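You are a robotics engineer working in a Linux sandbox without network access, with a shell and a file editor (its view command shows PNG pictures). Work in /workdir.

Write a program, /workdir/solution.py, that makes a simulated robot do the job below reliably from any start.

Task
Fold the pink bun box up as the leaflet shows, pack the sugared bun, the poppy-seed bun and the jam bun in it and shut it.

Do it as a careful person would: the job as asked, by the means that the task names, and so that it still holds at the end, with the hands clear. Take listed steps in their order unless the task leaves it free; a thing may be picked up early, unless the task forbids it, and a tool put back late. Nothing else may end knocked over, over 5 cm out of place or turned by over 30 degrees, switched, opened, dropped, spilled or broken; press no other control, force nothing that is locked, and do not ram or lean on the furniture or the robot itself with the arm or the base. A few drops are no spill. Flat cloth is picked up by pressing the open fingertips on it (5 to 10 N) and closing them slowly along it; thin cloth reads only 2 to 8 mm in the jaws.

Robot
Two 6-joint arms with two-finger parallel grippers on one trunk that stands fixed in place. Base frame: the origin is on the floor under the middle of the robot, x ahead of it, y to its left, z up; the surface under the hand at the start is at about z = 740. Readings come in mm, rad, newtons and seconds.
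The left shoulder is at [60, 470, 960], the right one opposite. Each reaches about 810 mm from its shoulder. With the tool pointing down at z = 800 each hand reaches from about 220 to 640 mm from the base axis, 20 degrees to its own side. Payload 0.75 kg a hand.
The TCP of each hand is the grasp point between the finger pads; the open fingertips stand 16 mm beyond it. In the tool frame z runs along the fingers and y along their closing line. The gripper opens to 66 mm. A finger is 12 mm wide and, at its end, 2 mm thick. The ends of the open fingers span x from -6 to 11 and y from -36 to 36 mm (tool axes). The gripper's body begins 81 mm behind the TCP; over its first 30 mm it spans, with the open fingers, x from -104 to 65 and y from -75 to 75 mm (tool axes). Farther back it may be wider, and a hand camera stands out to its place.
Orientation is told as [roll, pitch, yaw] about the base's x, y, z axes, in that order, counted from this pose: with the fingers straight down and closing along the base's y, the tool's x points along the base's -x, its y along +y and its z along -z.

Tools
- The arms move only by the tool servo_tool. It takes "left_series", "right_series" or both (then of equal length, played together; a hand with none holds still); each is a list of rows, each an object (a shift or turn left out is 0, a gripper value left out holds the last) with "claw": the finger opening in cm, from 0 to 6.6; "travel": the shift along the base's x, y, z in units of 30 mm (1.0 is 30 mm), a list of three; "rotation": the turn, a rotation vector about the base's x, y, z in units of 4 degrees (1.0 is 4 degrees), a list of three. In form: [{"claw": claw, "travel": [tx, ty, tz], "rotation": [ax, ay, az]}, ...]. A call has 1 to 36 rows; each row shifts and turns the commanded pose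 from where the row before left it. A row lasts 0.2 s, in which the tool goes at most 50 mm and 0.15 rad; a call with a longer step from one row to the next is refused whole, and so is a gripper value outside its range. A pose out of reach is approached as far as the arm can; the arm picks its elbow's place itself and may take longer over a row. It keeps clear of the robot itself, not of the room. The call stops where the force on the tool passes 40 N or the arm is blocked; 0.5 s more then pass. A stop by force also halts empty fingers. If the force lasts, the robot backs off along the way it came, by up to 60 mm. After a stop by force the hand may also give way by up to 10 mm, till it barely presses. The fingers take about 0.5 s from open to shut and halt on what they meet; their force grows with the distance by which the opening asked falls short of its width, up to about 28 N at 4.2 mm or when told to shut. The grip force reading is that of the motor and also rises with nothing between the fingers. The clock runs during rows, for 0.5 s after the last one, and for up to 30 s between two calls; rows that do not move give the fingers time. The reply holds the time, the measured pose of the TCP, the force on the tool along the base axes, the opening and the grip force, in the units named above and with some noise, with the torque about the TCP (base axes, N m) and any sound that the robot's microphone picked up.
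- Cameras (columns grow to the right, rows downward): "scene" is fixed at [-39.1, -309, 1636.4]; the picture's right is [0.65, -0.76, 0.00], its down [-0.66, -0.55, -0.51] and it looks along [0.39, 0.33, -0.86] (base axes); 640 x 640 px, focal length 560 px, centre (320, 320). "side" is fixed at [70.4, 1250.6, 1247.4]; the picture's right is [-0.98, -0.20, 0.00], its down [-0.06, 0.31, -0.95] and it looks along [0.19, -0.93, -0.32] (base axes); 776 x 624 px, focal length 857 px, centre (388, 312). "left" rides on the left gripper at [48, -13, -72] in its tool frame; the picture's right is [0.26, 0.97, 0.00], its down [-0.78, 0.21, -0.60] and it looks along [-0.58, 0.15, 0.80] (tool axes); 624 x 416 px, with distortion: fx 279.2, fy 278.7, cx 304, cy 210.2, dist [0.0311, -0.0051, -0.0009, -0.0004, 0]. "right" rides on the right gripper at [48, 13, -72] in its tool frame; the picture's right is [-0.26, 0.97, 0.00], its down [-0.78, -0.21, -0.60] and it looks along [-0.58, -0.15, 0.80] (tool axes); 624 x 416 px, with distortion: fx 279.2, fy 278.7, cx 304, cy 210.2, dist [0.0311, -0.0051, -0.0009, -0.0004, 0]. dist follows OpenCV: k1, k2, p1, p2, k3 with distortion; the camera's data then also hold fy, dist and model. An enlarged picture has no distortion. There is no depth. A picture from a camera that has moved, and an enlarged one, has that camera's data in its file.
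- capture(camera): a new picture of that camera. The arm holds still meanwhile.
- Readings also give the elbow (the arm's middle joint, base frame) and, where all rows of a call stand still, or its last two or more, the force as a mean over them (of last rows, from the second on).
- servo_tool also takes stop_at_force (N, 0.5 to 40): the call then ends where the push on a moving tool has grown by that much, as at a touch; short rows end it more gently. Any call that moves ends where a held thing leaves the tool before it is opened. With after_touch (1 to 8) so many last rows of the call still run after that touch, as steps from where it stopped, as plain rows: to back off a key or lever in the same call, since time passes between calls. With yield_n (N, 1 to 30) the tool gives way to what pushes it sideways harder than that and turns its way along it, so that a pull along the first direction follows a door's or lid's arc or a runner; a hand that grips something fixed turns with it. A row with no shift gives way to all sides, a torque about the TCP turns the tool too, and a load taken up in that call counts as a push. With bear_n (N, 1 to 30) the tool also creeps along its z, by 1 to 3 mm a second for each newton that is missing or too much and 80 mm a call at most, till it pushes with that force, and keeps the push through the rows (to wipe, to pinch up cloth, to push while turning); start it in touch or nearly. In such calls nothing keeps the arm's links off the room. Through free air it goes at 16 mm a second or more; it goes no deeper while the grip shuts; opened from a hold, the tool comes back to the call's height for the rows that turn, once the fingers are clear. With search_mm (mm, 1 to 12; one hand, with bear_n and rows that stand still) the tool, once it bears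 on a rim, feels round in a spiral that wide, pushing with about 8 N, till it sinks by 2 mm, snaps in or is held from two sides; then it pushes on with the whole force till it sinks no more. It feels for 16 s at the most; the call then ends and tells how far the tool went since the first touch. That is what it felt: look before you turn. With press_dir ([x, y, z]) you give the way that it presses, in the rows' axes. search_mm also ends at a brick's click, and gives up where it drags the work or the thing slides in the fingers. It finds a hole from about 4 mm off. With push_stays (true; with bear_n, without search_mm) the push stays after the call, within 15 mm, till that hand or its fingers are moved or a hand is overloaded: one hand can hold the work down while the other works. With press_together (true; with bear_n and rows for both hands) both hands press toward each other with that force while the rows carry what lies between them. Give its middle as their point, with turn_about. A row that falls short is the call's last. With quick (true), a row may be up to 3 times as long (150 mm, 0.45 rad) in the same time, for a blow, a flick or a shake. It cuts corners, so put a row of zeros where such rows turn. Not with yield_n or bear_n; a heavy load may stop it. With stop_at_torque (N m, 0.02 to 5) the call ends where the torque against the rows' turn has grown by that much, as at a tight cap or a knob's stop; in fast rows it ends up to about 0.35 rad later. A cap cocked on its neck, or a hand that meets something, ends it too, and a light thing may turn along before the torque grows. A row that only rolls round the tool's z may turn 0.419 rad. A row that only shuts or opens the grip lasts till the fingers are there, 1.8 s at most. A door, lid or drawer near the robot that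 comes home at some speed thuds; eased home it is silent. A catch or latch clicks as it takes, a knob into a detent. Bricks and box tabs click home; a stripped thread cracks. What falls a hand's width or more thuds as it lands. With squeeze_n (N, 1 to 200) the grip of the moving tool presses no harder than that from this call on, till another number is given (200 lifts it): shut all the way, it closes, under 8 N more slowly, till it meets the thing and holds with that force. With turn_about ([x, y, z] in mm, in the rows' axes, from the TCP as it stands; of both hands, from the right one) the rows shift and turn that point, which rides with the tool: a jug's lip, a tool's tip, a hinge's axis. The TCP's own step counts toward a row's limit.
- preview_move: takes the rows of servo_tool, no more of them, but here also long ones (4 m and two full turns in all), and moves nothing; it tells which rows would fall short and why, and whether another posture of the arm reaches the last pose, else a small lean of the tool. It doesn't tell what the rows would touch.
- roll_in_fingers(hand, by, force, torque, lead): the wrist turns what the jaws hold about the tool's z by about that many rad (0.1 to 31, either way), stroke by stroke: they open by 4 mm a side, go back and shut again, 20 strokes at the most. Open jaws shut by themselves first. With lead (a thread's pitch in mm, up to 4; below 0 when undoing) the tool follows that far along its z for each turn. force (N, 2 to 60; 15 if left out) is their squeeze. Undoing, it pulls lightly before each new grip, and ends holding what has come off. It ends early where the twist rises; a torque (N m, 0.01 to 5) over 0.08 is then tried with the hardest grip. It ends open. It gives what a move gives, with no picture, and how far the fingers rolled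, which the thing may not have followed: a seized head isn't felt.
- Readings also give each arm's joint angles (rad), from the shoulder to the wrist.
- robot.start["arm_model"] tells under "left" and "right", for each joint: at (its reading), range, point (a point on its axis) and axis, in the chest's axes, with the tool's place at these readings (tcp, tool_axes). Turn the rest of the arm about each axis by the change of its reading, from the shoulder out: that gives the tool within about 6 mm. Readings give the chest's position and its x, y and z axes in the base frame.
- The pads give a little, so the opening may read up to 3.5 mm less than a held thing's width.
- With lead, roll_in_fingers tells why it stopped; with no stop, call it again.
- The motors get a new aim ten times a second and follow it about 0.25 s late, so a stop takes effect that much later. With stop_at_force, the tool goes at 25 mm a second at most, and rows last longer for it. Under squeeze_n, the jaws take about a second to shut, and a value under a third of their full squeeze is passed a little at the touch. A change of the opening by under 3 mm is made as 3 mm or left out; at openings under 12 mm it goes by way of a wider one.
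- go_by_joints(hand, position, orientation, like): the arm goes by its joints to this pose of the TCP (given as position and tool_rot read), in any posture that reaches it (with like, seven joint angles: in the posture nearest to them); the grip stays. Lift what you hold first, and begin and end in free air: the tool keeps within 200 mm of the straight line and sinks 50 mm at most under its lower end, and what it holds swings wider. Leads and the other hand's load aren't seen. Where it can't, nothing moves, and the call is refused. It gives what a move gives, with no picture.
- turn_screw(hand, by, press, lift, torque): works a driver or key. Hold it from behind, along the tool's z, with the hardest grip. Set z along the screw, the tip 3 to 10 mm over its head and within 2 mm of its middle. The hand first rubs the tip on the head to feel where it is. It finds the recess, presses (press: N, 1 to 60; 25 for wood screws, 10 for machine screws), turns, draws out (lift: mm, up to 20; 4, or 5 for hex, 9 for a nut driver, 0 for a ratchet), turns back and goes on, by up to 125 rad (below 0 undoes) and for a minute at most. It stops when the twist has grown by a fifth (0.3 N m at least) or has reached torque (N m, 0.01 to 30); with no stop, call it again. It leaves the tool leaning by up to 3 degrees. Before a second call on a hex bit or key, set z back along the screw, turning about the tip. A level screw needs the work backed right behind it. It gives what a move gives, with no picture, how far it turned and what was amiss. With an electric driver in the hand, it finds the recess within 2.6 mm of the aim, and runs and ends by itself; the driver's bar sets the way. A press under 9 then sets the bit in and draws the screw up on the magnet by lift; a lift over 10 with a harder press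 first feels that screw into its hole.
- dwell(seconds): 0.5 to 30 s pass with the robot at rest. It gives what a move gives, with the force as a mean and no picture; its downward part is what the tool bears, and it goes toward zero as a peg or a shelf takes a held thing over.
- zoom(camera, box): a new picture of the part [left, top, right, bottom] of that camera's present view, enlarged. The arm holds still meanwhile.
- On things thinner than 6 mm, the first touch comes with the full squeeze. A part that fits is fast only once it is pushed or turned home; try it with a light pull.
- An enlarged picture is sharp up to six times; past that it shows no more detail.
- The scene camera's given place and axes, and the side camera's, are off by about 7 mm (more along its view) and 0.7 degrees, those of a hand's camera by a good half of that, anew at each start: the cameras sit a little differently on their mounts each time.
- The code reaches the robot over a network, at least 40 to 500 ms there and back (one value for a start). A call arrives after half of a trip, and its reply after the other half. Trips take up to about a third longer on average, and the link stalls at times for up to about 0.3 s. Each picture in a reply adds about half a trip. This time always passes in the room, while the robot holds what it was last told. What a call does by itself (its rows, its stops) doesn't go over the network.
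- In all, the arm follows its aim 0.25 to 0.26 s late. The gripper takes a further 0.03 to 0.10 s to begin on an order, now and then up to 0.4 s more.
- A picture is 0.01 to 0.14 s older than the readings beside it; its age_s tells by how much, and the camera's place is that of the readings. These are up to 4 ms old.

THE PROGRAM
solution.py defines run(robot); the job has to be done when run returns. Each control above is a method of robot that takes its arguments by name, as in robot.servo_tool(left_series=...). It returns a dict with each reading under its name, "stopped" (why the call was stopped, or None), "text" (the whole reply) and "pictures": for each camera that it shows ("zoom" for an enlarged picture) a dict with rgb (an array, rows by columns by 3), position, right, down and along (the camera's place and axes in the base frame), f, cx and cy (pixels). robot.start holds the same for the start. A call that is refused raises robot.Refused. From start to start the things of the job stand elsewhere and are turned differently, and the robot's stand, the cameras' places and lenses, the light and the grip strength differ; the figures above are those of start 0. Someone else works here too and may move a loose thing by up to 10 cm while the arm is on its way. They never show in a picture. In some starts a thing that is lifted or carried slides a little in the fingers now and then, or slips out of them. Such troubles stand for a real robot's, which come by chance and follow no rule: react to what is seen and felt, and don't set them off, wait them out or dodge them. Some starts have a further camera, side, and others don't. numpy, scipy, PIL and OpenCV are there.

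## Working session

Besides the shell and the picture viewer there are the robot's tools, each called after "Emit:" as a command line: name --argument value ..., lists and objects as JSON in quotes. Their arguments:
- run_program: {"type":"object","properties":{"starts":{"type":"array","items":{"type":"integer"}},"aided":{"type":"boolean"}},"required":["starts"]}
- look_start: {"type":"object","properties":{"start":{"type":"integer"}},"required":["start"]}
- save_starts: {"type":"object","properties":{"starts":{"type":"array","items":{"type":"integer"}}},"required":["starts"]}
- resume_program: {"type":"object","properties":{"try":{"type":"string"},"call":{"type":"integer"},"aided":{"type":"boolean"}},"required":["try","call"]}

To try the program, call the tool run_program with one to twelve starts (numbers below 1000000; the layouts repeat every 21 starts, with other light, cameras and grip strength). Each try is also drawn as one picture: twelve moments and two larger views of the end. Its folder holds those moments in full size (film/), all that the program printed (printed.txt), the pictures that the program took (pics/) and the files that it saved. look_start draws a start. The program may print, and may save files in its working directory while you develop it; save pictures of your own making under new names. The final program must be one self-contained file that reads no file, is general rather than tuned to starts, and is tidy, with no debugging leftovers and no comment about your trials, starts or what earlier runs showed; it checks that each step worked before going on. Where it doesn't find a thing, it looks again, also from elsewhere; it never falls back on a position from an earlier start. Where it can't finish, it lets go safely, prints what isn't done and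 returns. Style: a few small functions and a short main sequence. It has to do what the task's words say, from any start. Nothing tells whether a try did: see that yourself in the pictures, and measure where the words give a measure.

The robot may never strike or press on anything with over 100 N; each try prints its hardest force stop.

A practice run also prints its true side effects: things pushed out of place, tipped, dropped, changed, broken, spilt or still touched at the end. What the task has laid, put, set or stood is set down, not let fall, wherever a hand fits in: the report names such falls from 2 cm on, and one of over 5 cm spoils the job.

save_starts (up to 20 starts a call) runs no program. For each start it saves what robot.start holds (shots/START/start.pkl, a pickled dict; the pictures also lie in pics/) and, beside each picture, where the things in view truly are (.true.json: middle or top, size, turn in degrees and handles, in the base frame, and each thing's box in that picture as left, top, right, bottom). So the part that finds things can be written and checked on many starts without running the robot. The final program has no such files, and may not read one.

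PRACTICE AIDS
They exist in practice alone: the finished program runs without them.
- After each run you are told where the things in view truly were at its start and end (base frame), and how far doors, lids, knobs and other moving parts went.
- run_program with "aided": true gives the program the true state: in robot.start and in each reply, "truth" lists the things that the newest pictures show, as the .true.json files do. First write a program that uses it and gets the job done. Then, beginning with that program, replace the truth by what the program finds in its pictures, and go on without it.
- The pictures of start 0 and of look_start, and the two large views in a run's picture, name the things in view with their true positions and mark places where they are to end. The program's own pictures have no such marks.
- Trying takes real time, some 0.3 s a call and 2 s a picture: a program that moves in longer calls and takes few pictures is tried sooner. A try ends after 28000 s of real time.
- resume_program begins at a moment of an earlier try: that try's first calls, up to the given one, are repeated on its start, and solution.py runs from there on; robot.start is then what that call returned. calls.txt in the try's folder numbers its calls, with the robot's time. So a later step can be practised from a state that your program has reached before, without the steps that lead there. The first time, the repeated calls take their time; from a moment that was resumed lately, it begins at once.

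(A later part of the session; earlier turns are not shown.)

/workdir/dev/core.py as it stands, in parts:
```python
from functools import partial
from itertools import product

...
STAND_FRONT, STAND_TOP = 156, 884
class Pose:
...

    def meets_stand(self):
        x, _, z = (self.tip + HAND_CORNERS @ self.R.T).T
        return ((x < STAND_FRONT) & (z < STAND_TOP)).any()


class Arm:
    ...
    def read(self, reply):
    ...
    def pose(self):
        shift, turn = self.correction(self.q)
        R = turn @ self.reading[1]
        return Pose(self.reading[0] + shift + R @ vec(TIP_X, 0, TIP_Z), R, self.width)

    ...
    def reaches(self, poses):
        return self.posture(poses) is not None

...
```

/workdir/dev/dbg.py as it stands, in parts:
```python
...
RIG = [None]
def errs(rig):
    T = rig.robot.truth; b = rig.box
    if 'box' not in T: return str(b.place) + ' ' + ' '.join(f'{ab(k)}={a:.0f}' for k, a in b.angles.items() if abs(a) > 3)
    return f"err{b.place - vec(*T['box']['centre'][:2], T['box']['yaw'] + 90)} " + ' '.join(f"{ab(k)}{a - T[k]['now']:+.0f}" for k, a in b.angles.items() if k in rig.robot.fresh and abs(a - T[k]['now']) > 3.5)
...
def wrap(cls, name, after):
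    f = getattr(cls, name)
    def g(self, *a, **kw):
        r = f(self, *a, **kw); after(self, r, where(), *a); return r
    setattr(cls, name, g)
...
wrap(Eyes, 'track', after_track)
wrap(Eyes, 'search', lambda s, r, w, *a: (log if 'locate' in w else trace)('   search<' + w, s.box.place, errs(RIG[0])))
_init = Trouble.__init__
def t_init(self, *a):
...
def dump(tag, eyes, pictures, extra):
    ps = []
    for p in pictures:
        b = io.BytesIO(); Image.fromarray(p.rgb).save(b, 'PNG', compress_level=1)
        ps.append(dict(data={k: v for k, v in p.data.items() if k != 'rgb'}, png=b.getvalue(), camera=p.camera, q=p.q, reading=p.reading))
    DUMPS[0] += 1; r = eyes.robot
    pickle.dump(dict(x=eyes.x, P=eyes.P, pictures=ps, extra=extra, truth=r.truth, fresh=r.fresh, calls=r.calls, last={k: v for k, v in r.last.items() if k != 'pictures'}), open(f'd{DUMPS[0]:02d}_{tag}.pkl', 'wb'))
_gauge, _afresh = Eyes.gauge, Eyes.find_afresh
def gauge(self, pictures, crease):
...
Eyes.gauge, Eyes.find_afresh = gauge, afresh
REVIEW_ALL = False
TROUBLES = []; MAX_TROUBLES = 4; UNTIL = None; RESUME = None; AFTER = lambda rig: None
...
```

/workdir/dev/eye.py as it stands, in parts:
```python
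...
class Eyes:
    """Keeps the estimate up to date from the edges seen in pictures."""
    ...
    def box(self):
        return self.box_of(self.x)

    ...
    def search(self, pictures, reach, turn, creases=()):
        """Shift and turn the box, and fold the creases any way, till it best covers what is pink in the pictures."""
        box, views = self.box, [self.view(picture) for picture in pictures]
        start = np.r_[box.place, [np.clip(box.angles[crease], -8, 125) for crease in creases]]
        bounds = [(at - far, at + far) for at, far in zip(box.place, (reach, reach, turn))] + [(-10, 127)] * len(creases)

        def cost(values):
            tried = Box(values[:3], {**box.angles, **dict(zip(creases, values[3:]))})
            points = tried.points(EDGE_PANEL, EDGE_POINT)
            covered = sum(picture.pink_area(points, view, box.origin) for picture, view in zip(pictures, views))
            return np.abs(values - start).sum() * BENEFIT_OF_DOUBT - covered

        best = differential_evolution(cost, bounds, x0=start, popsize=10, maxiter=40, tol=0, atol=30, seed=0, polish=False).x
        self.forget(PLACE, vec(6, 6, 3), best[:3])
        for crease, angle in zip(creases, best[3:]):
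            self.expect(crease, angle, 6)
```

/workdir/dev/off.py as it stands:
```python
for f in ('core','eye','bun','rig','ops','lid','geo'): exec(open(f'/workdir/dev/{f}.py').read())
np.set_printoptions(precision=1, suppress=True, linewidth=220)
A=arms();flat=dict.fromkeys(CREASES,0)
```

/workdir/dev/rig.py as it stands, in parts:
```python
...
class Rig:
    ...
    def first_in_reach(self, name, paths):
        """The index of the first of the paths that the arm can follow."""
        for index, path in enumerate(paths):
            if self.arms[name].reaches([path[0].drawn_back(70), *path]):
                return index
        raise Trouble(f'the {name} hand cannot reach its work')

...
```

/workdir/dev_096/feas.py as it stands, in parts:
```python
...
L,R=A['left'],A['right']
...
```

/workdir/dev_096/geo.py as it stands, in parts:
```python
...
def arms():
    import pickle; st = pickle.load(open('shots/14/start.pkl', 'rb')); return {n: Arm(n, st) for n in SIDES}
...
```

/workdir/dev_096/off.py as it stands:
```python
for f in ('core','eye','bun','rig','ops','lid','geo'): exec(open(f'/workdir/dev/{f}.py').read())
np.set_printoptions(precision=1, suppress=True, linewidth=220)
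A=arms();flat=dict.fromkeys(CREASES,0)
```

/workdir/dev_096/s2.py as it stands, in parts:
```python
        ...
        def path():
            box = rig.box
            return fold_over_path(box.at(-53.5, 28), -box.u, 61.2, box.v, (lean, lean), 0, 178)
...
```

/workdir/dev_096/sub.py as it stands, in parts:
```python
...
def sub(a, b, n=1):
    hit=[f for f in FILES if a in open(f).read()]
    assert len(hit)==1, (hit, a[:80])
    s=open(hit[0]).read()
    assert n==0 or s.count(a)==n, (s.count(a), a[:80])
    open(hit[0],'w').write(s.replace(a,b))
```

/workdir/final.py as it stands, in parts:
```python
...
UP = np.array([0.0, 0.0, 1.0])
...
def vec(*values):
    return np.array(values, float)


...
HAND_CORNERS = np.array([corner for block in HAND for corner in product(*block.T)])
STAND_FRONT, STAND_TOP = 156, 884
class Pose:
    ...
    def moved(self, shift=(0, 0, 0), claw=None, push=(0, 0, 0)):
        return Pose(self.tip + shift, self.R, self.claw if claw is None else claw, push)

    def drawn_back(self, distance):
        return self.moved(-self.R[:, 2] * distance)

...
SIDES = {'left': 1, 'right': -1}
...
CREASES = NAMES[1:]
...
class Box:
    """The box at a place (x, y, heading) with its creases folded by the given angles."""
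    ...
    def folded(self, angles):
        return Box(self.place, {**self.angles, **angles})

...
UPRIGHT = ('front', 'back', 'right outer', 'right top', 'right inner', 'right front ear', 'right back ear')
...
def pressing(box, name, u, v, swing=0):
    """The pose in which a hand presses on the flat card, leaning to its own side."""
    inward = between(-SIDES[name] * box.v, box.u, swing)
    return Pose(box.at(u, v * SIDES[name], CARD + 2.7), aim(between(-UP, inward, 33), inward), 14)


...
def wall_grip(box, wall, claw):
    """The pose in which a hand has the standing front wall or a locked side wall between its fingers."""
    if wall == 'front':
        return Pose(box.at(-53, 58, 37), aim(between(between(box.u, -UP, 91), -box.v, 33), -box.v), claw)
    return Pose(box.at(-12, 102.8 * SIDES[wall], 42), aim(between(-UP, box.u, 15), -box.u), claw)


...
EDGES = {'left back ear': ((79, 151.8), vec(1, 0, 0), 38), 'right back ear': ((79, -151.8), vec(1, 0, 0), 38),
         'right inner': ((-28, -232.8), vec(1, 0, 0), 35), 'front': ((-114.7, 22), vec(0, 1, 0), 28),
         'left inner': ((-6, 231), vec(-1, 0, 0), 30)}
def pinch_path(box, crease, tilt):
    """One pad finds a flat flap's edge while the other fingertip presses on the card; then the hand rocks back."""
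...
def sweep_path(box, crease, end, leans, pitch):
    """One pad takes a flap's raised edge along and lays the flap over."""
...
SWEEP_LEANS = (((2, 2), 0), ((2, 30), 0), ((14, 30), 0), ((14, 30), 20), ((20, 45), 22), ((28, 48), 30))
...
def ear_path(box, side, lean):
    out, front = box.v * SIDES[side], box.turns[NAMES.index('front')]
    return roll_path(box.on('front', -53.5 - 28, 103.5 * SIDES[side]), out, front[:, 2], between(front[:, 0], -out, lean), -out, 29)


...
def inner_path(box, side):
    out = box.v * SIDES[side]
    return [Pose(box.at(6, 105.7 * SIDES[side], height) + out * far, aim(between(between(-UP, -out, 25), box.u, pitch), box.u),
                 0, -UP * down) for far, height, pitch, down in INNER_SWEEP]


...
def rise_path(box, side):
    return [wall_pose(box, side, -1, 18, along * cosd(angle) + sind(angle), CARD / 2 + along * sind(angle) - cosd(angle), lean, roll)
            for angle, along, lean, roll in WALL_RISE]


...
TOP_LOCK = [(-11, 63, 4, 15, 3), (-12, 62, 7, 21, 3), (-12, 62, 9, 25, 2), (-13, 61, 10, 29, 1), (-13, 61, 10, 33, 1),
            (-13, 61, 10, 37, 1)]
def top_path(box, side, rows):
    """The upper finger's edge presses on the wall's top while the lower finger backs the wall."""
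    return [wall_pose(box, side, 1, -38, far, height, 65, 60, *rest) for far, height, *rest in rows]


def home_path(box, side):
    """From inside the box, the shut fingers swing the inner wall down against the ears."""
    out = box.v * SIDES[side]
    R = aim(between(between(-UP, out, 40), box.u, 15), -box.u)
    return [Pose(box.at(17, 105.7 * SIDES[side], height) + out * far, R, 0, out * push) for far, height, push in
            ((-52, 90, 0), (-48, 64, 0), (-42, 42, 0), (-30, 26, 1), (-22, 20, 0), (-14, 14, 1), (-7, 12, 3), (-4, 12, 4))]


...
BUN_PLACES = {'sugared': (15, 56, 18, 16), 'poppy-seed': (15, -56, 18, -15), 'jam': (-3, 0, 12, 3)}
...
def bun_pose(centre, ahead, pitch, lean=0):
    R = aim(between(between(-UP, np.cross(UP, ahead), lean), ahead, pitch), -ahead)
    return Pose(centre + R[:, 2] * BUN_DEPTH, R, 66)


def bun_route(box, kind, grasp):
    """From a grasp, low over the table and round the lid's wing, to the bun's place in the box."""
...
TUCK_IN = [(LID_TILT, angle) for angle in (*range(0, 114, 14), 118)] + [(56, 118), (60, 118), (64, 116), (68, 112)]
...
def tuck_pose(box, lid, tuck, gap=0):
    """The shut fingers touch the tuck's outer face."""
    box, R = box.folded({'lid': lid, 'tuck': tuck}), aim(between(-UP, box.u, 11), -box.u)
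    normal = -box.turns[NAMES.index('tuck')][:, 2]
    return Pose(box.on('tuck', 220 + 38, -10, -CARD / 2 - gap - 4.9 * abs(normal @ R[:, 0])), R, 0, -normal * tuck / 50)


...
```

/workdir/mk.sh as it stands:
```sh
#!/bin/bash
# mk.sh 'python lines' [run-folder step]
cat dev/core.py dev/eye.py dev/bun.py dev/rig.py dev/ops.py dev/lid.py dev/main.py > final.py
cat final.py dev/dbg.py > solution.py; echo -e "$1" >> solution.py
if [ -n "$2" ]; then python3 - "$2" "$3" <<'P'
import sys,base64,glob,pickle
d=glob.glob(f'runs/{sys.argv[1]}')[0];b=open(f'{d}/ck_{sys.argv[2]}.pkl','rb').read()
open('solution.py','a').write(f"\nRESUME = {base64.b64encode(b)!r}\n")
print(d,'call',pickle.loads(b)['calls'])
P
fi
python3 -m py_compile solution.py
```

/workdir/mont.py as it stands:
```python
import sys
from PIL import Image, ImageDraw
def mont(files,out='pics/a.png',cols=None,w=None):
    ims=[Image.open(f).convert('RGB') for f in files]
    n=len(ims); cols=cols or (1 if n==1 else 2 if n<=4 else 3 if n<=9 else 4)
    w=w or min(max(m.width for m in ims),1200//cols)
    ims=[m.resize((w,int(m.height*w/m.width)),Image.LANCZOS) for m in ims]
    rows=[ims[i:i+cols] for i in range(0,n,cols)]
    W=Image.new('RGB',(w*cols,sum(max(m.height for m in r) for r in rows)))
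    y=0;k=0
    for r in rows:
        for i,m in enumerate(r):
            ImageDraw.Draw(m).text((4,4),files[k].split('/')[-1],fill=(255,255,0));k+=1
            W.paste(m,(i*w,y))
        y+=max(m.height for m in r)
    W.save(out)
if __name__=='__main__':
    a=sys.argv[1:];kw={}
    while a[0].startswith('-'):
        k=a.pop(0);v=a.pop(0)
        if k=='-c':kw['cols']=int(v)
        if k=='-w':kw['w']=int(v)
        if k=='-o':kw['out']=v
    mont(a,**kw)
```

```bash
cd /workdir; cat > /tmp/e.py <<'E'
exec(open('/workdir/dev/sub.py').read())
sub("from functools import partial\n", "import gc\nfrom functools import partial\n")
sub("np.clip(box.angles[crease], -8, 125)", "np.clip(box.angles[crease], -8, 98)")
sub("[(-10, 127)] * len(creases)", "[(-10, 100)] * len(creases)")
sub("""seed=0, polish=False).x
""", """seed=0, polish=False).x
        gc.collect()
""")
E
python3 /tmp/e.py
python3 - <<'E'
s=open('/workdir/dev/dbg.py').read()
a=s.index("_gauge, _afresh ="); b=s.index("REVIEW_ALL = False")
s=s[:a]+'''_search = Eyes.search
def search(self, pictures, reach, turn, creases=()):
    who = sys._getframe(1).f_code.co_name
    if who in ('review', 'locate') or who == 'check' and REVIEW_ALL: dump(who, self, pictures, creases)
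    t = time.process_time(); _search(self, pictures, reach, turn, creases)
    (trace if who in ('check', 'survey') else log)(f'   SEARCH<{who} {self.robot.calls} {time.process_time() - t:.0f}s', self.box.place, errs(RIG[0]))
Eyes.search = search
'''+s[b:]
s=s.replace("""wrap(Eyes, 'search', lambda s, r, w, *a: (log if 'locate' in w else trace)('   search<' + w, s.box.place, errs(RIG[0])))\n""","")
open('/workdir/dev/dbg.py','w').write(s)
E
cat dev/sub.py; cat tr.sh lg.sh; ./tr.sh 098_start180 55 76; cat runs/098_start180/log.txt | cut -c1-250 | head -30
```

```text
import glob
FILES=[f'/workdir/dev/{f}.py' for f in ('core','eye','bun','rig','ops','lid','main','dbg')]
def sub(a, b, n=1):
    hit=[f for f in FILES if a in open(f).read()]
    assert len(hit)==1, (hit, a[:80])
    s=open(hit[0]).read()
    assert n==0 or s.count(a)==n, (s.count(a), a[:80])
    open(hit[0],'w').write(s.replace(a,b))
#!/bin/bash
# tr.sh runfolder fromcall tocall
sed -E 's/ +/ /g; s/\.([] ])/\1/g; s/\[ /[/g; s/-0([] ])/0\1/g' runs/$1/trace.txt | awk -v a=$2 -v b=$3 '{if($1+0>0)c=$1+0} c>=a&&c<=b' | grep -v "${X:-<travel\|<park\|station}" | sed -E "s/ (${D:-zz})\??=-?[0-9]+//g" | cut -c1-${W:-220}
#!/bin/bash
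# lg.sh [runnumber]: logs of all starts of a run; only the last OK line of each streak
r=${1:-$(ls runs | sort | tail -1 | cut -c1-3)}
for d in runs/${r}*; do echo "## $d"; sed -E 's/ +/ /g; s/\.([] ])/\1/g; s/\[ /[/g; s/-0([] ])/0\1/g' $d/log.txt | grep -v "${X:-zzzz}" | awk -v all=${A:-0} '/^OK/&&!all{l=$0;next}{if(l)print l;l="";print}END{if(l)print l}' | cut -c1-${W:-190}; done
 64 look<locate<approach<drag left True 99 / 108 s8 err[-2 0 0] 
 72 look<locate<approach<drag right True 164 / 214 s54 err[-2 0 0] 
 TEXT 115.6 left hand out of reach, approached as far as the arm can: row 3 (row 3: the arm would meet the robot's body; short by 14.0 mm and 0.0 rad)
 TROUBLE 73 move<settle<drag an arm cannot go where it has to | [281 60 741] 34 t0 
OK 0 c=44 t=65 [281.  60. 741.] 34 t0  | err[-3.  0.  0.]  [353. 176.   0.] [345.  50.   0.]
  TEXT 115.6 left hand out of reach, approached as far as the arm can: row 3 (row 3: the arm would meet the robot's body; short by 14.0 mm and 0.0 rad)
  TROUBLE 73 move<settle<drag an arm cannot go where it has to | [281.  60. 741.] 34 t0 
   REVIEW True err[-2.  0.  0.] 
  TEXT 188.3 left hand out of reach, approached as far as the arm can: row 3 (row 3: the arm would meet the robot's body; short by 14.0 mm and 0.0 rad)
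  TROUBLE 113 move<settle<drag an arm cannot go where it has to | [281.  60. 741.] 34 t0 
   REVIEW True err[-2. -0.  0.] 
  TEXT 257.1 left hand out of reach, approached as far as the arm can: row 3 (row 3: the arm would meet the robot's body; short by 17.0 mm and 0.0 rad)
  TROUBLE 150 move<settle<drag an arm cannot go where it has to | [281.  60. 741.] 34 t0 
   REVIEW True err[-2. -0.  0.] 
  TEXT 332.3 left hand out of reach, approached as far as the arm can: row 3 (row 3: the arm would meet the robot's body; short by 15.0 mm and 0.0 rad)
  TROUBLE 192 move<settle<drag an arm cannot go where it has to | [281.  60. 741.] 34 t0 
   REVIEW True err[-2. -0.  0.] 
  TEXT 399.9 left hand out of reach, approached as far as the arm can: row 3 (row 3: the arm would meet the robot's body; short by 16.0 mm and 0.0 rad)
  TROUBLE 227 move<settle<drag an arm cannot go where it has to | [281.  60. 741.] 34 t0 
FAILED 1 lift the edges of the flaps
```

```bash
cd /workdir; X=zzzz W=250 ./tr.sh 098_start180 45 74; ls runs/098_start180 | head -40; grep -n "^7[23]" runs/098_start180/calls.txt | cut -c1-600
```

```text
 48 rise<station<park l tip[78 92 260] off[1 -1 0] F[0 3 -2] w65.9 | [281 60 741] 34 t0 
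 50 rise<station<park l tip[184 284 281] off[0 -1 1] F[0 -1 2] w65.9 | [281 60 741] 34 t0 
 55 rise<station<park r tip[-57 -105 259] off[1 1 -1] F[6 3 3] w65.9 | [281 60 741] 34 t0 
 57 rise<station<park r tip[-266 -377 280] off[0 -1 0] F[0 0 0] w65.9 | [281 60 741] 34 t0 
 62 settle<travel<approach l tip[45 119 62] off[-1 0 -1] F[0 0 -1] w14.2 | [281 60 741] 34 t0 
 63 settle<travel<approach l tip[46 118 64] off[0 0 1] F[0 1 2] w14.2 | [281 60 741] 34 t0 
 64 look<locate<approach<drag left True 99 / 108 s8 err[-2 0 0] 
 67 settle<travel<approach r tip[30 -122 62] off[0 0 -2] F[0 1 0] w14.1 | [281 60 741] 34 t0 
 68 settle<travel<approach r tip[29 -122 61] off[-1 0 -2] F[-2 0 0] w14.1 | [281 60 741] 34 t0 
 69 settle<travel<approach r tip[30 -123 62] off[0 -1 -2] F[1 1 -2] w14.1 | [281 60 741] 34 t0 
 70 settle<travel<approach r tip[29 -123 62] off[-1 -1 -1] F[-3 0 -1] w14.1 | [281 60 741] 34 t0 
 71 settle<travel<approach r tip[29 -122 62] off[0 0 -1] F[-1 1 -1] w14.1 | [281 60 741] 34 t0 
 72 look<locate<approach<drag right True 164 / 214 s54 err[-2 0 0] 
 TEXT 115.6 left hand out of reach, approached as far as the arm can: row 3 (row 3: the arm would meet the robot's body; short by 14.0 mm and 0.0 rad)
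 TROUBLE 73 move<settle<drag an arm cannot go where it has to | [281 60 741] 34 t0 
calls.txt
ck_0.pkl
d01_step.pkl
d02_review.pkl
d03_review.pkl
d04_review.pkl
d05_review.pkl
film
film.png
log.txt
pics
printed.txt
solution.py
trace.txt
v01_trouble.png
v02_trouble.png
v03_trouble.png
72:72 113.9 s capture
73:73 115.6 s servo_tool
```

```bash
cd /workdir; ./mk.sh ''; cat dev/feas.py; cat > /tmp/a.py <<'E'
import sys; sys.path.insert(0,'/workdir')
from final import *
def mx(poses):
    out=[]
    for p in poses:
        x,_,z=(p.tip+HAND_CORNERS@p.R.T).T
        out.append(x[z<STAND_TOP].min() if (z<STAND_TOP).any() else 999)
    return round(min(out))
A={c:0 for c in CREASES}
b=Box((279,60,34),A)
print('180', mx([pressing(b,'left',30,84,0).moved(UP*6)]), mx([pressing(b,'left',30,84,0).moved(UP*20)]))
for pl in [(353,176,0),(340,176,8),(340,176,-8),(328,176,12)]:
    b=Box(pl,A)
    print(pl,'pinch',[mx(sum(pinch_path(b,c,-1.2),[])) for c in EDGES], 'sweep', [mx(sweep_path(b.folded({'front':15}),'front',158,*o)) for o in SWEEP_LEANS])
A2={c:90*(c in UPRIGHT) for c in CREASES}
for pl in [(360,196,0),(343,196,6),(343,196,-6),(345,50,0),(338,66,0),(326,66,6),(326,66,-6),(323,66,7),(323,66,-7)]:
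    b=Box(pl,A2)
    print(pl,'wall',[mx([wall_grip(b,w,42).drawn_back(k) for k in (0,50,80)]) for w in ('front','right','left')],
      'ear',[mx(ear_path(b,s,l)) for s in SIDES for l in (28,38)], 'rise',[mx(rise_path(b,s)+top_path(b,s,TOP_LOCK)) for s in SIDES],
      'home',[mx(home_path(b,s)) for s in SIDES],'inner',[mx(inner_path(b,s)) for s in SIDES],'tuck',mx([tuck_pose(b,*r) for r in TUCK_IN]),
      'bun',[mx(bun_route(b,k,bun_pose(vec(400,-250,762),vec(1,0,0),18))[3:]) for k in BUN_PLACES])
E
python3 /tmp/a.py
```

```text
exec(open('/workdir/dev/off.py').read())
import sys
L,R=A['left'],A['right']
def ok(arm,path,back=70,spare=3):
    p=path[0].drawn_back(back); top=p.moved(UP*max(0,TABLE+110-p.tip[2]))
    return arm.posture([p,*path],spare) is not None
def checks(place):
    b=Box(place,flat); r={}
    for c in EDGES:
        if c!='left inner':
            f,l,k=pinch_path(b,c,-1.2); r['p'+short(c)]=ok(L,f+l[::4]+k,25)
    b=b.folded({'front':12,'left back ear':17,'right back ear':20,'right inner':16})
    r['swf']=any(ok(L,sweep_path(b,'front',158,*o)) for o in SWEEP_LEANS)
    for s in SIDES:
        r['sw'+s[0]]=any(ok(A[s],sweep_path(b,s+' back ear',163,*o)) for o in SWEEP_LEANS[2:])
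        r['h'+s[0]]=any(ok(A[s],[pressing(b,s,26,*sp)]) for sp in ((76,0),(86,0),(92,8),(94,18)))
    b=b.folded({'front':88,'left back ear':92,'right back ear':92})
    inward, wall = -b.v, between(-b.u, UP, 88)
    r['clamp']=ok(L,[Pose(b.on('front', -53.5 - 36, 58), aim(between(-wall, inward, 33), inward), 30)],115)
    r['ear']=any(ok(R,ear_path(b,'right',l),115) for l in (28,38))
    r['inner']=ok(R,inner_path(b,'right'),30)
    r['crank']=ok(L,[crank_pose(b,0).moved(UP*45)]+[crank_pose(b,a) for a in np.linspace(0,95,12)],15)
    r['rise']=ok(R,rise_path(b,'right')+top_path(b,'right',TOP_BEND+TOP_LOCK),50)
    r['home']=ok(L,home_path(b,'right'),40)
    return ' '.join(k for k,v in r.items() if not v) or '.'
if __name__=='__main__':
  for x in (345,360,375,390):
    for y in (150,170,190,210,230,250):
        print(x,y,' | '.join(f'{checks((x,y,h)):24}' for h in (-12,-6,0,6,12)))
180 147 147
(353, 176, 0) pinch [375, 375, 268, 181, 217] sweep [179, 179, 159, 158, 149, 140]
(340, 176, 8) pinch [340, 365, 271, 163, 173] sweep [160, 160, 141, 145, 137, 130]
(340, 176, -8) pinch [365, 340, 223, 170, 218] sweep [168, 168, 148, 146, 139, 128]
(328, 176, 12) pinch [317, 355, 268, 149, 146] sweep [147, 147, 127, 135, 127, 121]
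(360, 196, 0) wall [230, 193, 193] ear [204, 204, 204, 204] rise [258, 258] home [212, 212] inner [279, 279] tuck 256 bun [202, 202, 197]
(343, 196, 6) wall [199, 185, 164] ear [167, 166, 201, 203] rise [222, 260] home [191, 192] inner [241, 278] tuck 235 bun [179, 191, 180]
(343, 196, -6) wall [222, 164, 185] ear [201, 203, 167, 166] rise [260, 222] home [192, 191] inner [278, 241] tuck 233 bun [191, 179, 180]
(345, 50, 0) wall [215, 178, 178] ear [189, 189, 189, 189] rise [243, 243] home [197, 197] inner [264, 264] tuck 241 bun [187, 187, 182]
(338, 66, 0) wall [208, 171, 171] ear [182, 182, 182, 182] rise [236, 236] home [190, 190] inner [257, 257] tuck 234 bun [180, 180, 175]
(326, 66, 6) wall [182, 168, 147] ear [150, 149, 184, 186] rise [205, 243] home [174, 175] inner [224, 261] tuck 218 bun [162, 174, 163]
(326, 66, -6) wall [205, 147, 168] ear [184, 186, 150, 149] rise [243, 205] home [175, 174] inner [261, 224] tuck 216 bun [174, 162, 163]
(323, 66, 7) wall [176, 167, 142] ear [144, 143, 184, 186] rise [199, 244] home [170, 172] inner [217, 260] tuck 214 bun [158, 172, 160]
(323, 66, -7) wall [204, 142, 167] ear [184, 186, 144, 143] rise [244, 199] home [172, 170] inner [260, 217] tuck 212 bun [172, 158, 160]
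```

```bash
cd /workdir; cat > /tmp/a.py <<'E'
import sys; sys.path.insert(0,'/workdir')
from final import *
np.set_printoptions(precision=0,suppress=True,linewidth=200)
A={c:0 for c in CREASES}
b=Box((279,60,34),A)
for back in (0,6,14,20,30):
    p=pressing(b,'left',30,84,-25).drawn_back(back)
    P=p.tip+HAND_CORNERS@p.R.T
    i=np.argsort(P[:,0])[:6]
    print(back,[(k//8,*np.round(P[k]).astype(int).tolist()) for k in i.tolist()])
E
python3 /tmp/a.py; grep -h "robot's body" runs/*/log.txt | cut -c1-170 | awk '{$2="";print}' | sort | uniq -c | sort -rn | head -20; grep -l "robot's body" runs/*/log.txt
```

```text
0 [(3, 167, 214, 829), (3, 170, 199, 805), (3, 174, 170, 858), (3, 177, 154, 834), (2, 187, 203, 804), (2, 191, 178, 765)]
6 [(3, 167, 218, 834), (3, 169, 202, 810), (3, 174, 173, 863), (3, 176, 157, 839), (2, 187, 206, 809), (2, 191, 182, 770)]
14 [(3, 166, 222, 841), (3, 168, 206, 816), (3, 173, 177, 870), (3, 176, 161, 846), (2, 186, 211, 815), (2, 190, 186, 777)]
20 [(3, 165, 225, 846), (3, 168, 209, 821), (3, 173, 180, 875), (3, 175, 165, 851), (2, 185, 214, 820), (2, 189, 189, 782)]
30 [(3, 165, 230, 854), (3, 167, 215, 830), (3, 172, 186, 884), (3, 174, 170, 859), (2, 185, 219, 829), (2, 189, 195, 790)]
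      4 TEXT  right hand out of reach, approached as far as the arm can: row 5 (row 5: the arm would meet the robot's body; short by 26.0 mm and 0.017 rad)
      2 TEXT  right hand out of reach, approached as far as the arm can: row 5 (row 5: the arm would meet the robot's body; short by 24.0 mm and 0.017 rad)
      2 TEXT  right hand out of reach, approached as far as the arm can: row 5 (row 5: the arm would meet the robot's body; short by 14.0 mm and 0.017 rad)
      2 TEXT  left hand out of reach, approached as far as the arm can: row 3 (row 3: the arm would meet the robot's body; short by 14.0 mm and 0.0 rad)
      1 TEXT  right hand out of reach, approached as far as the arm can: row 6 (row 6: the arm would meet the robot's body; short by 14.0 mm and 0.105 rad)
      1 TEXT  right hand out of reach, approached as far as the arm can: row 5 (row 5: the arm would meet the robot's body; short by 8.0 mm and 0.0 rad)
      1 TEXT  right hand out of reach, approached as far as the arm can: row 5 (row 5: the arm would meet the robot's body; short by 29.0 mm and 0.017 rad)
      1 TEXT  right hand out of reach, approached as far as the arm can: row 5 (row 5: the arm would meet the robot's body; short by 28.0 mm and 0.017 rad)
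      1 TEXT  right hand out of reach, approached as far as the arm can: row 5 (row 5: the arm would meet the robot's body; short by 25.0 mm and 0.017 rad)
      1 TEXT  right hand out of reach, approached as far as the arm can: row 5 (row 5: the arm would meet the robot's body; short by 23.0 mm and 0.017 rad)
      1 TEXT  right hand out of reach, approached as far as the arm can: row 5 (row 5: the arm would meet the robot's body; short by 22.0 mm and 0.017 rad)
      1 TEXT  right hand out of reach, approached as far as the arm can: row 5 (row 5: the arm would meet the robot's body; short by 19.0 mm and 0.017 rad)
      1 TEXT  right hand out of reach, approached as far as the arm can: row 5 (row 5: the arm would meet the robot's body; short by 18.0 mm and 0.017 rad)
      1 TEXT  right hand out of reach, approached as far as the arm can: row 5 (row 5: the arm would meet the robot's body; short by 12.0 mm and 0.0 rad)
      1 TEXT  right hand out of reach, approached as far as the arm can: row 1 (row 1: the arm would meet the robot's body; short by 9.0 mm and 0.017 rad)
      1 TEXT  left hand out of reach, approached as far as the arm can: row 5 (row 5: the arm would meet the robot's body; short by 5.0 mm and 0.035 rad)
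      1 TEXT  left hand out of reach, approached as far as the arm can: row 4 (row 4: the arm would meet the robot's body; short by 5.0 mm and 0.035 rad)
      1 TEXT  left hand out of reach, approached as far as the arm can: row 3 (row 3: the arm would meet the robot's body; short by 4.0 mm and 0.0 rad)
      1 TEXT  left hand out of reach, approached as far as the arm can: row 3 (row 3: the arm would meet the robot's body; short by 17.0 mm and 0.0 rad)
      1 TEXT  left hand out of reach, approached as far as the arm can: row 3 (row 3: the arm would meet the robot's body; short by 16.0 mm and 0.0 rad)
runs/010_start14/log.txt
runs/011_start14/log.txt
runs/013_start14/log.txt
runs/020_start10/log.txt
runs/024_start10/log.txt
runs/083_start12/log.txt
runs/083_start2/log.txt
runs/083_start7/log.txt
runs/088_start2/log.txt
runs/092_start108/log.txt
runs/094_start148/log.txt
runs/094_start150/log.txt
runs/094_start151/log.txt
runs/094_start154/log.txt
runs/094_start156/log.txt
runs/094_start159/log.txt
runs/094_start160/log.txt
runs/094_start162/log.txt
runs/094_start163/log.txt
runs/094_start164/log.txt
runs/098_start180/log.txt
```

View /workdir/runs/098_start180/v01_trouble.png

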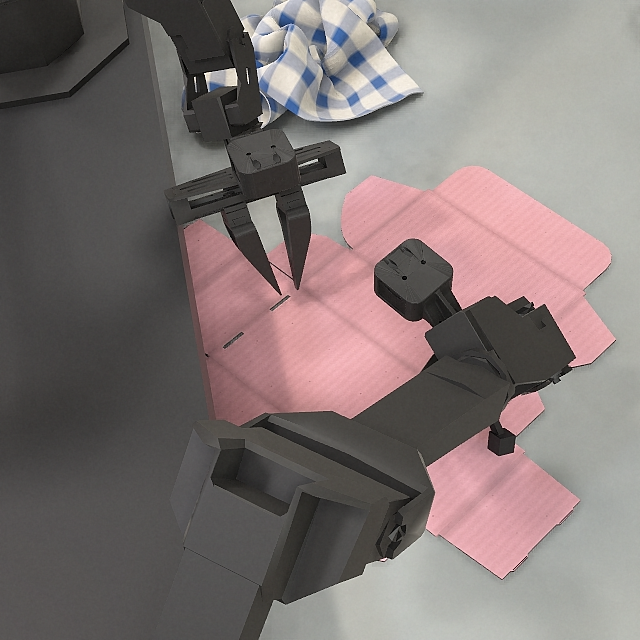

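```bash
cd /workdir; cat > /tmp/e.py <<'E'
exec(open('/workdir/dev/sub.py').read())
sub("""    def meets_stand(self):
        x, _, z = (self.tip + HAND_CORNERS @ self.R.T).T
        return ((x < STAND_FRONT) & (z < STAND_TOP)).any()""", """    def meets_stand(self, room=0):
        x, _, z = (self.tip + HAND_CORNERS @ self.R.T).T
        return ((x < STAND_FRONT + room) & (z < STAND_TOP + room)).any()""")
sub('''        """The index of the first of the paths that the arm can follow."""
        for index, path in enumerate(paths):
            if self.arms[name].reaches([path[0].drawn_back(70), *path]):
                return index
''','''        """The index of the first of the paths that the arm can follow, well clear of the robot's stand if it can."""
        for room, (index, path) in product((18, 0), enumerate(paths)):
            if not any(pose.meets_stand(room) for pose in path) and self.arms[name].reaches([path[0].drawn_back(70), *path]):
                return index
''')
E
python3 /tmp/e.py; X='look<\|TEXT.*click\| bun \(sug\|pop\|jam\)\|held thing left' W=200 ./lg.sh 098_start182; X='look<\|TEXT.*click\| bun \(sug\|pop\|jam\)\|held thing left' W=260 ./lg.sh 098_start177; ls runs/098_start182/*.png
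```

```text
## runs/098_start182
OK 13 c=927 t=1653 [347 49 741] 0 t0 front?=90 back?=89 lbe?=90 lfe?=90 lo?=90 lt?=89 li?=90 rbe?=90 rfe?=90 ro?=90 rt?=92 ri?=88 | err[3 1 0] 
 search<locate<approach<roll_wing [354 42 -4] err[7 -9 -4] 
 TROUBLE 973 locate<approach<roll_wing the box is not to be seen | [347 51 742] 0 t2 front?=90 back=89 lid=-4 lbe?=90 lfe?=90 lo?=90 lt=89 li?=90 rw=172 rbe=90 rfe=90 ro=90 rt=92 ri=88
 REVIEW True err[3 1 0] 
 search<locate<approach<roll_wing [350 39 -3] err[6 -10 -3] 
 TROUBLE 1054 locate<approach<roll_wing the box is not to be seen | [344 49 742] 0 t2 front?=90 back=89 lid=-4 lbe?=90 lfe?=90 lo?=90 lt=88 li?=92 rw=172 rbe=90 rfe=90 ro=90 rt=92 ri=88
 REVIEW True err[2 1 0] 
 search<locate<approach<roll_wing [345 39 0] err[2 -11 1] 
 TROUBLE 1131 locate<approach<roll_wing the box is not to be seen | [343 50 742] -1 t1 front?=90 back=90 lid=-4 lbe?=90 lfe?=90 lo?=90 lt=88 li?=92 rw=172 rbe=90 rfe=90 ro=90 rt=92 ri=88
 REVIEW True err[2 0 0] 
 search<locate<approach<roll_wing [345 39 0] err[2 -13 1] 
 TROUBLE 1211 locate<approach<roll_wing the box is not to be seen | [343 52 743] -1 t2 front?=90 back=89 lid=-4 lbe?=90 lfe?=90 lo?=90 lt=88 li?=92 rw=172 rbe=90 rfe=90 ro=90 rt=91 ri=88
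 REVIEW True err[2 0 1] 
 search<locate<approach<roll_wing [349 42 0] err[6 -8 1] 
 TROUBLE 1287 locate<approach<roll_wing the box is not to be seen | [343 50 743] -1 t3 front?=90 back=90 lid=-3 lbe?=90 lfe?=90 lo?=90 lt=87 li?=93 rw=172 rbe=90 rfe=90 ro=90 rt=91 ri=88
FAILED 14 shut the lid
## runs/098_start177
OK 13 c=998 t=1917 [354 51 741] 1 t0 front?=91 back?=89 lbe?=90 lfe?=90 lo?=90 lt?=91 li?=88 rbe?=90 rfe?=90 ro?=90 rt?=89 ri?=91 | err[-4 0 0] 
 TROUBLE 1042 REFUSED it found no way there; nothing moved | [353 52 743] 1 t2 front=90 back=89 lid=-4 lbe?=90 lfe?=90 lo?=90 lt=91 li?=88 rw=172 rbe=90 rfe?=90 ro=90 rt=89 ri=91
 REVIEW True err[-5 0 0] 
 TROUBLE 1115 REFUSED it found no way there; nothing moved | [351 49 744] 1 t3 front=90 back=89 lid=-3 lbe?=90 lfe?=90 lo?=90 lt=90 li?=89 rw=172 rbe=90 rfe?=90 ro=90 rt=89 ri=91
 REVIEW True err[-5 1 1] 
OK 14 c=1251 t=2394 [358 51 741] -3 t0 front?=89 back?=91 lid?=91 tuck?=88 lw?=97 lbe?=90 lfe?=90 lo?=90 lt?=89 li?=90 rw?=103 rbe?=90 rfe?=90 ro?=90 rt?=88 ri?=91 | err[-6 0 1] 
runs/098_start182/film.png
runs/098_start182/v01_566scene.png
runs/098_start182/v02_910right.png
runs/098_start182/v03_972left.png
runs/098_start182/v04_973scene.png
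runs/098_start182/v05_973scene.png
runs/098_start182/v06_973left.png
runs/098_start182/v07_trouble.png
runs/098_start182/v08_1039right.png
runs/098_start182/v09_1053left.png
runs/098_start182/v10_1054scene.png
runs/098_start182/v11_1054scene.png
runs/098_start182/v12_1054left.png
runs/098_start182/v13_trouble.png
runs/098_start182/v14_trouble.png
```

```bash
cd /workdir; python3 mont.py -c 2 runs/098_start182/v03_972left.png runs/098_start182/v04_973scene.png runs/098_start182/v07_trouble.png runs/098_start182/v02_910right.png; D='lbe|lfe|rbe|rfe|lo|lt|li|ro|rt|ri|front' X=zzzz ./tr.sh 098_start182 928 975
```

```text
 931 rise<station<park l tip[-59 120 259] off[1 0 -1] F[1 -2 0] w66.0 | [347 49 741] 0 t0 back=89
 933 rise<station<park l tip[-79 351 280] off[0 1 0] F[0 1 0] w66.0 | [347 49 741] 0 t0 back?=89
 938 rise<station<park r tip[-59 -119 260] off[1 1 0] F[4 6 2] w66.0 | [347 49 741] 0 t0 back=89
 940 rise<station<park r tip[-81 -450 280] off[0 0 0] F[-1 1 0] w66.0 | [347 49 741] 0 t0 back?=89
 945 settle<travel<approach l tip[54 168 170] off[-1 0 1] F[-1 0 -1] w50.0 | [347 49 741] 0 t0 back=89
 946 settle<travel<approach l tip[55 168 170] off[0 0 1] F[-2 1 1] w50.0 | [347 49 741] 0 t0 back=89
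 947 look<locate<approach<fold_wings left True 80 / 117 s4 err[3 1 0] 
 948 settle<fold_wings<shut_lid l tip[55 84 154] off[0 0 -1] F[0 0 0] w39.8 | [347 49 741] 0 t0 back=89
 949 settle<fold_wings<shut_lid l tip[55 84 155] off[-1 0 0] F[-1 0 -1] w39.8 | [347 49 741] 0 t0 back=89
 950 grip<clamp<fold_wings<shut_lid l tip[55 84 155] off[-1 0 0] F[-1 0 0] w1.0 | [347 50 741] 0 t0 back=90
 951 fold_wings<shut_lid l tip[65 84 154] off[0 0 0] F[1 -1 4] w1.0 | [347 50 742] 0 t1 back=90 lid=-5
 954 settle<travel<approach r tip[95 -165 137] off[-3 2 1] F[-3 -1 0] w2.7 | [347 50 742] 0 t1 back?=90 lid=-5
 955 settle<travel<approach r tip[98 -167 137] off[0 0 1] F[0 -1 -2] w2.7 | [347 50 742] 0 t1 back?=90 lid=-5
 956 look<locate<approach<roll_wing right True 44 / 50 s2 err[3 0 0] 
 957 settle<roll_wing<take_right_wing r tip[95 -121 129] off[-2 1 1] F[-1 0 -1] w2.7 | [347 50 742] 0 t1 back?=90 lid=-5
 958 settle<roll_wing<take_right_wing r tip[97 -122 129] off[-1 1 1] F[0 1 -1] w2.7 | [347 50 742] 0 t1 back?=90 lid=-5
 959 settle<roll_wing<take_right_wing r tip[98 -122 130] off[1 0 1] F[3 1 -1] w2.7 | [347 50 742] 0 t1 back?=90 lid=-5
 960 settle<roll_wing<take_right_wing r tip[97 -123 127] off[0 0 -1] F[1 0 -1] w2.7 | [347 50 742] 0 t1 back?=90 lid=-5
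 961 settle<roll_wing<take_right_wing r tip[97 -123 128] off[-1 0 0] F[-2 -1 0] w2.7 | [347 50 742] 0 t1 back?=90 lid=-5
 962 roll_wing<take_right_wing<fold_wings r tip[60 -71 132] off[0 -1 0] F[-2 -1 1] w8.2 | [348 50 742] 0 t1 back=89 lid=-4 rw=168
 963 grip<clamp<take_right_wing<fold_wings r tip[60 -71 132] off[0 -1 0] F[-3 -2 1] w4.8 | [347 50 742] 0 t1 back=89 lid=-4 rw=172
 964 take_right_wing<fold_wings<shut_lid r tip[60 -71 132] off[0 -1 0] F[-1 -1 4] w4.4 | [347 50 742] 0 t1 back=89 lid=-5 rw=172
 965 let_go<fold_wings<shut_lid l tip[66 85 154] off[1 1 0] F[0 0 0] w1.0 | [347 50 742] 0 t1 back=89 lid=-5 rw=172
 966 grip<let_go<fold_wings<shut_lid l tip[66 85 154] off[1 1 0] F[0 0 -1] w39.8 | [347 50 742] 0 t1 back=89 lid=-5 rw=172
 967 let_go<fold_wings<shut_lid l tip[67 168 169] off[1 0 1] F[0 0 0] w39.8 | [347 51 742] 0 t1 back=89 lid=-5 rw=172
 968 rise<travel<approach l tip[66 168 253] off[0 1 1] F[1 0 -2] w39.8 | [347 51 742] 0 t1 back=89 lid=-4 rw=172
 970 settle<travel<approach l tip[96 166 137] off[-2 0 1] F[-2 -1 1] w1.4 | [347 51 742] 0 t2 back=89 lid=-4 rw=172
 971 settle<travel<approach l tip[98 167 136] off[-1 0 0] F[0 -1 -1] w1.4 | [347 51 742] 0 t2 back=89 lid=-4 rw=172
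 972 look<locate<approach<roll_wing left False 29 / 59 s1 err[3 -1 0] 
 973 look<locate<approach<roll_wing scene False 47 / 171 s0 err[3 -1 0] 
 search<locate<approach<roll_wing [354 42 -4] err[7 -9 -4] 
 973 look<locate<approach<roll_wing scene False 49 / 163 s0 err[7 -9 -4] 
 973 look<locate<approach<roll_wing left False 10 / 55 s51 err[7 -9 -4] 
 TROUBLE 973 locate<approach<roll_wing the box is not to be seen | [347 51 742] 0 t2 back=89 lid=-4 rw=172
```

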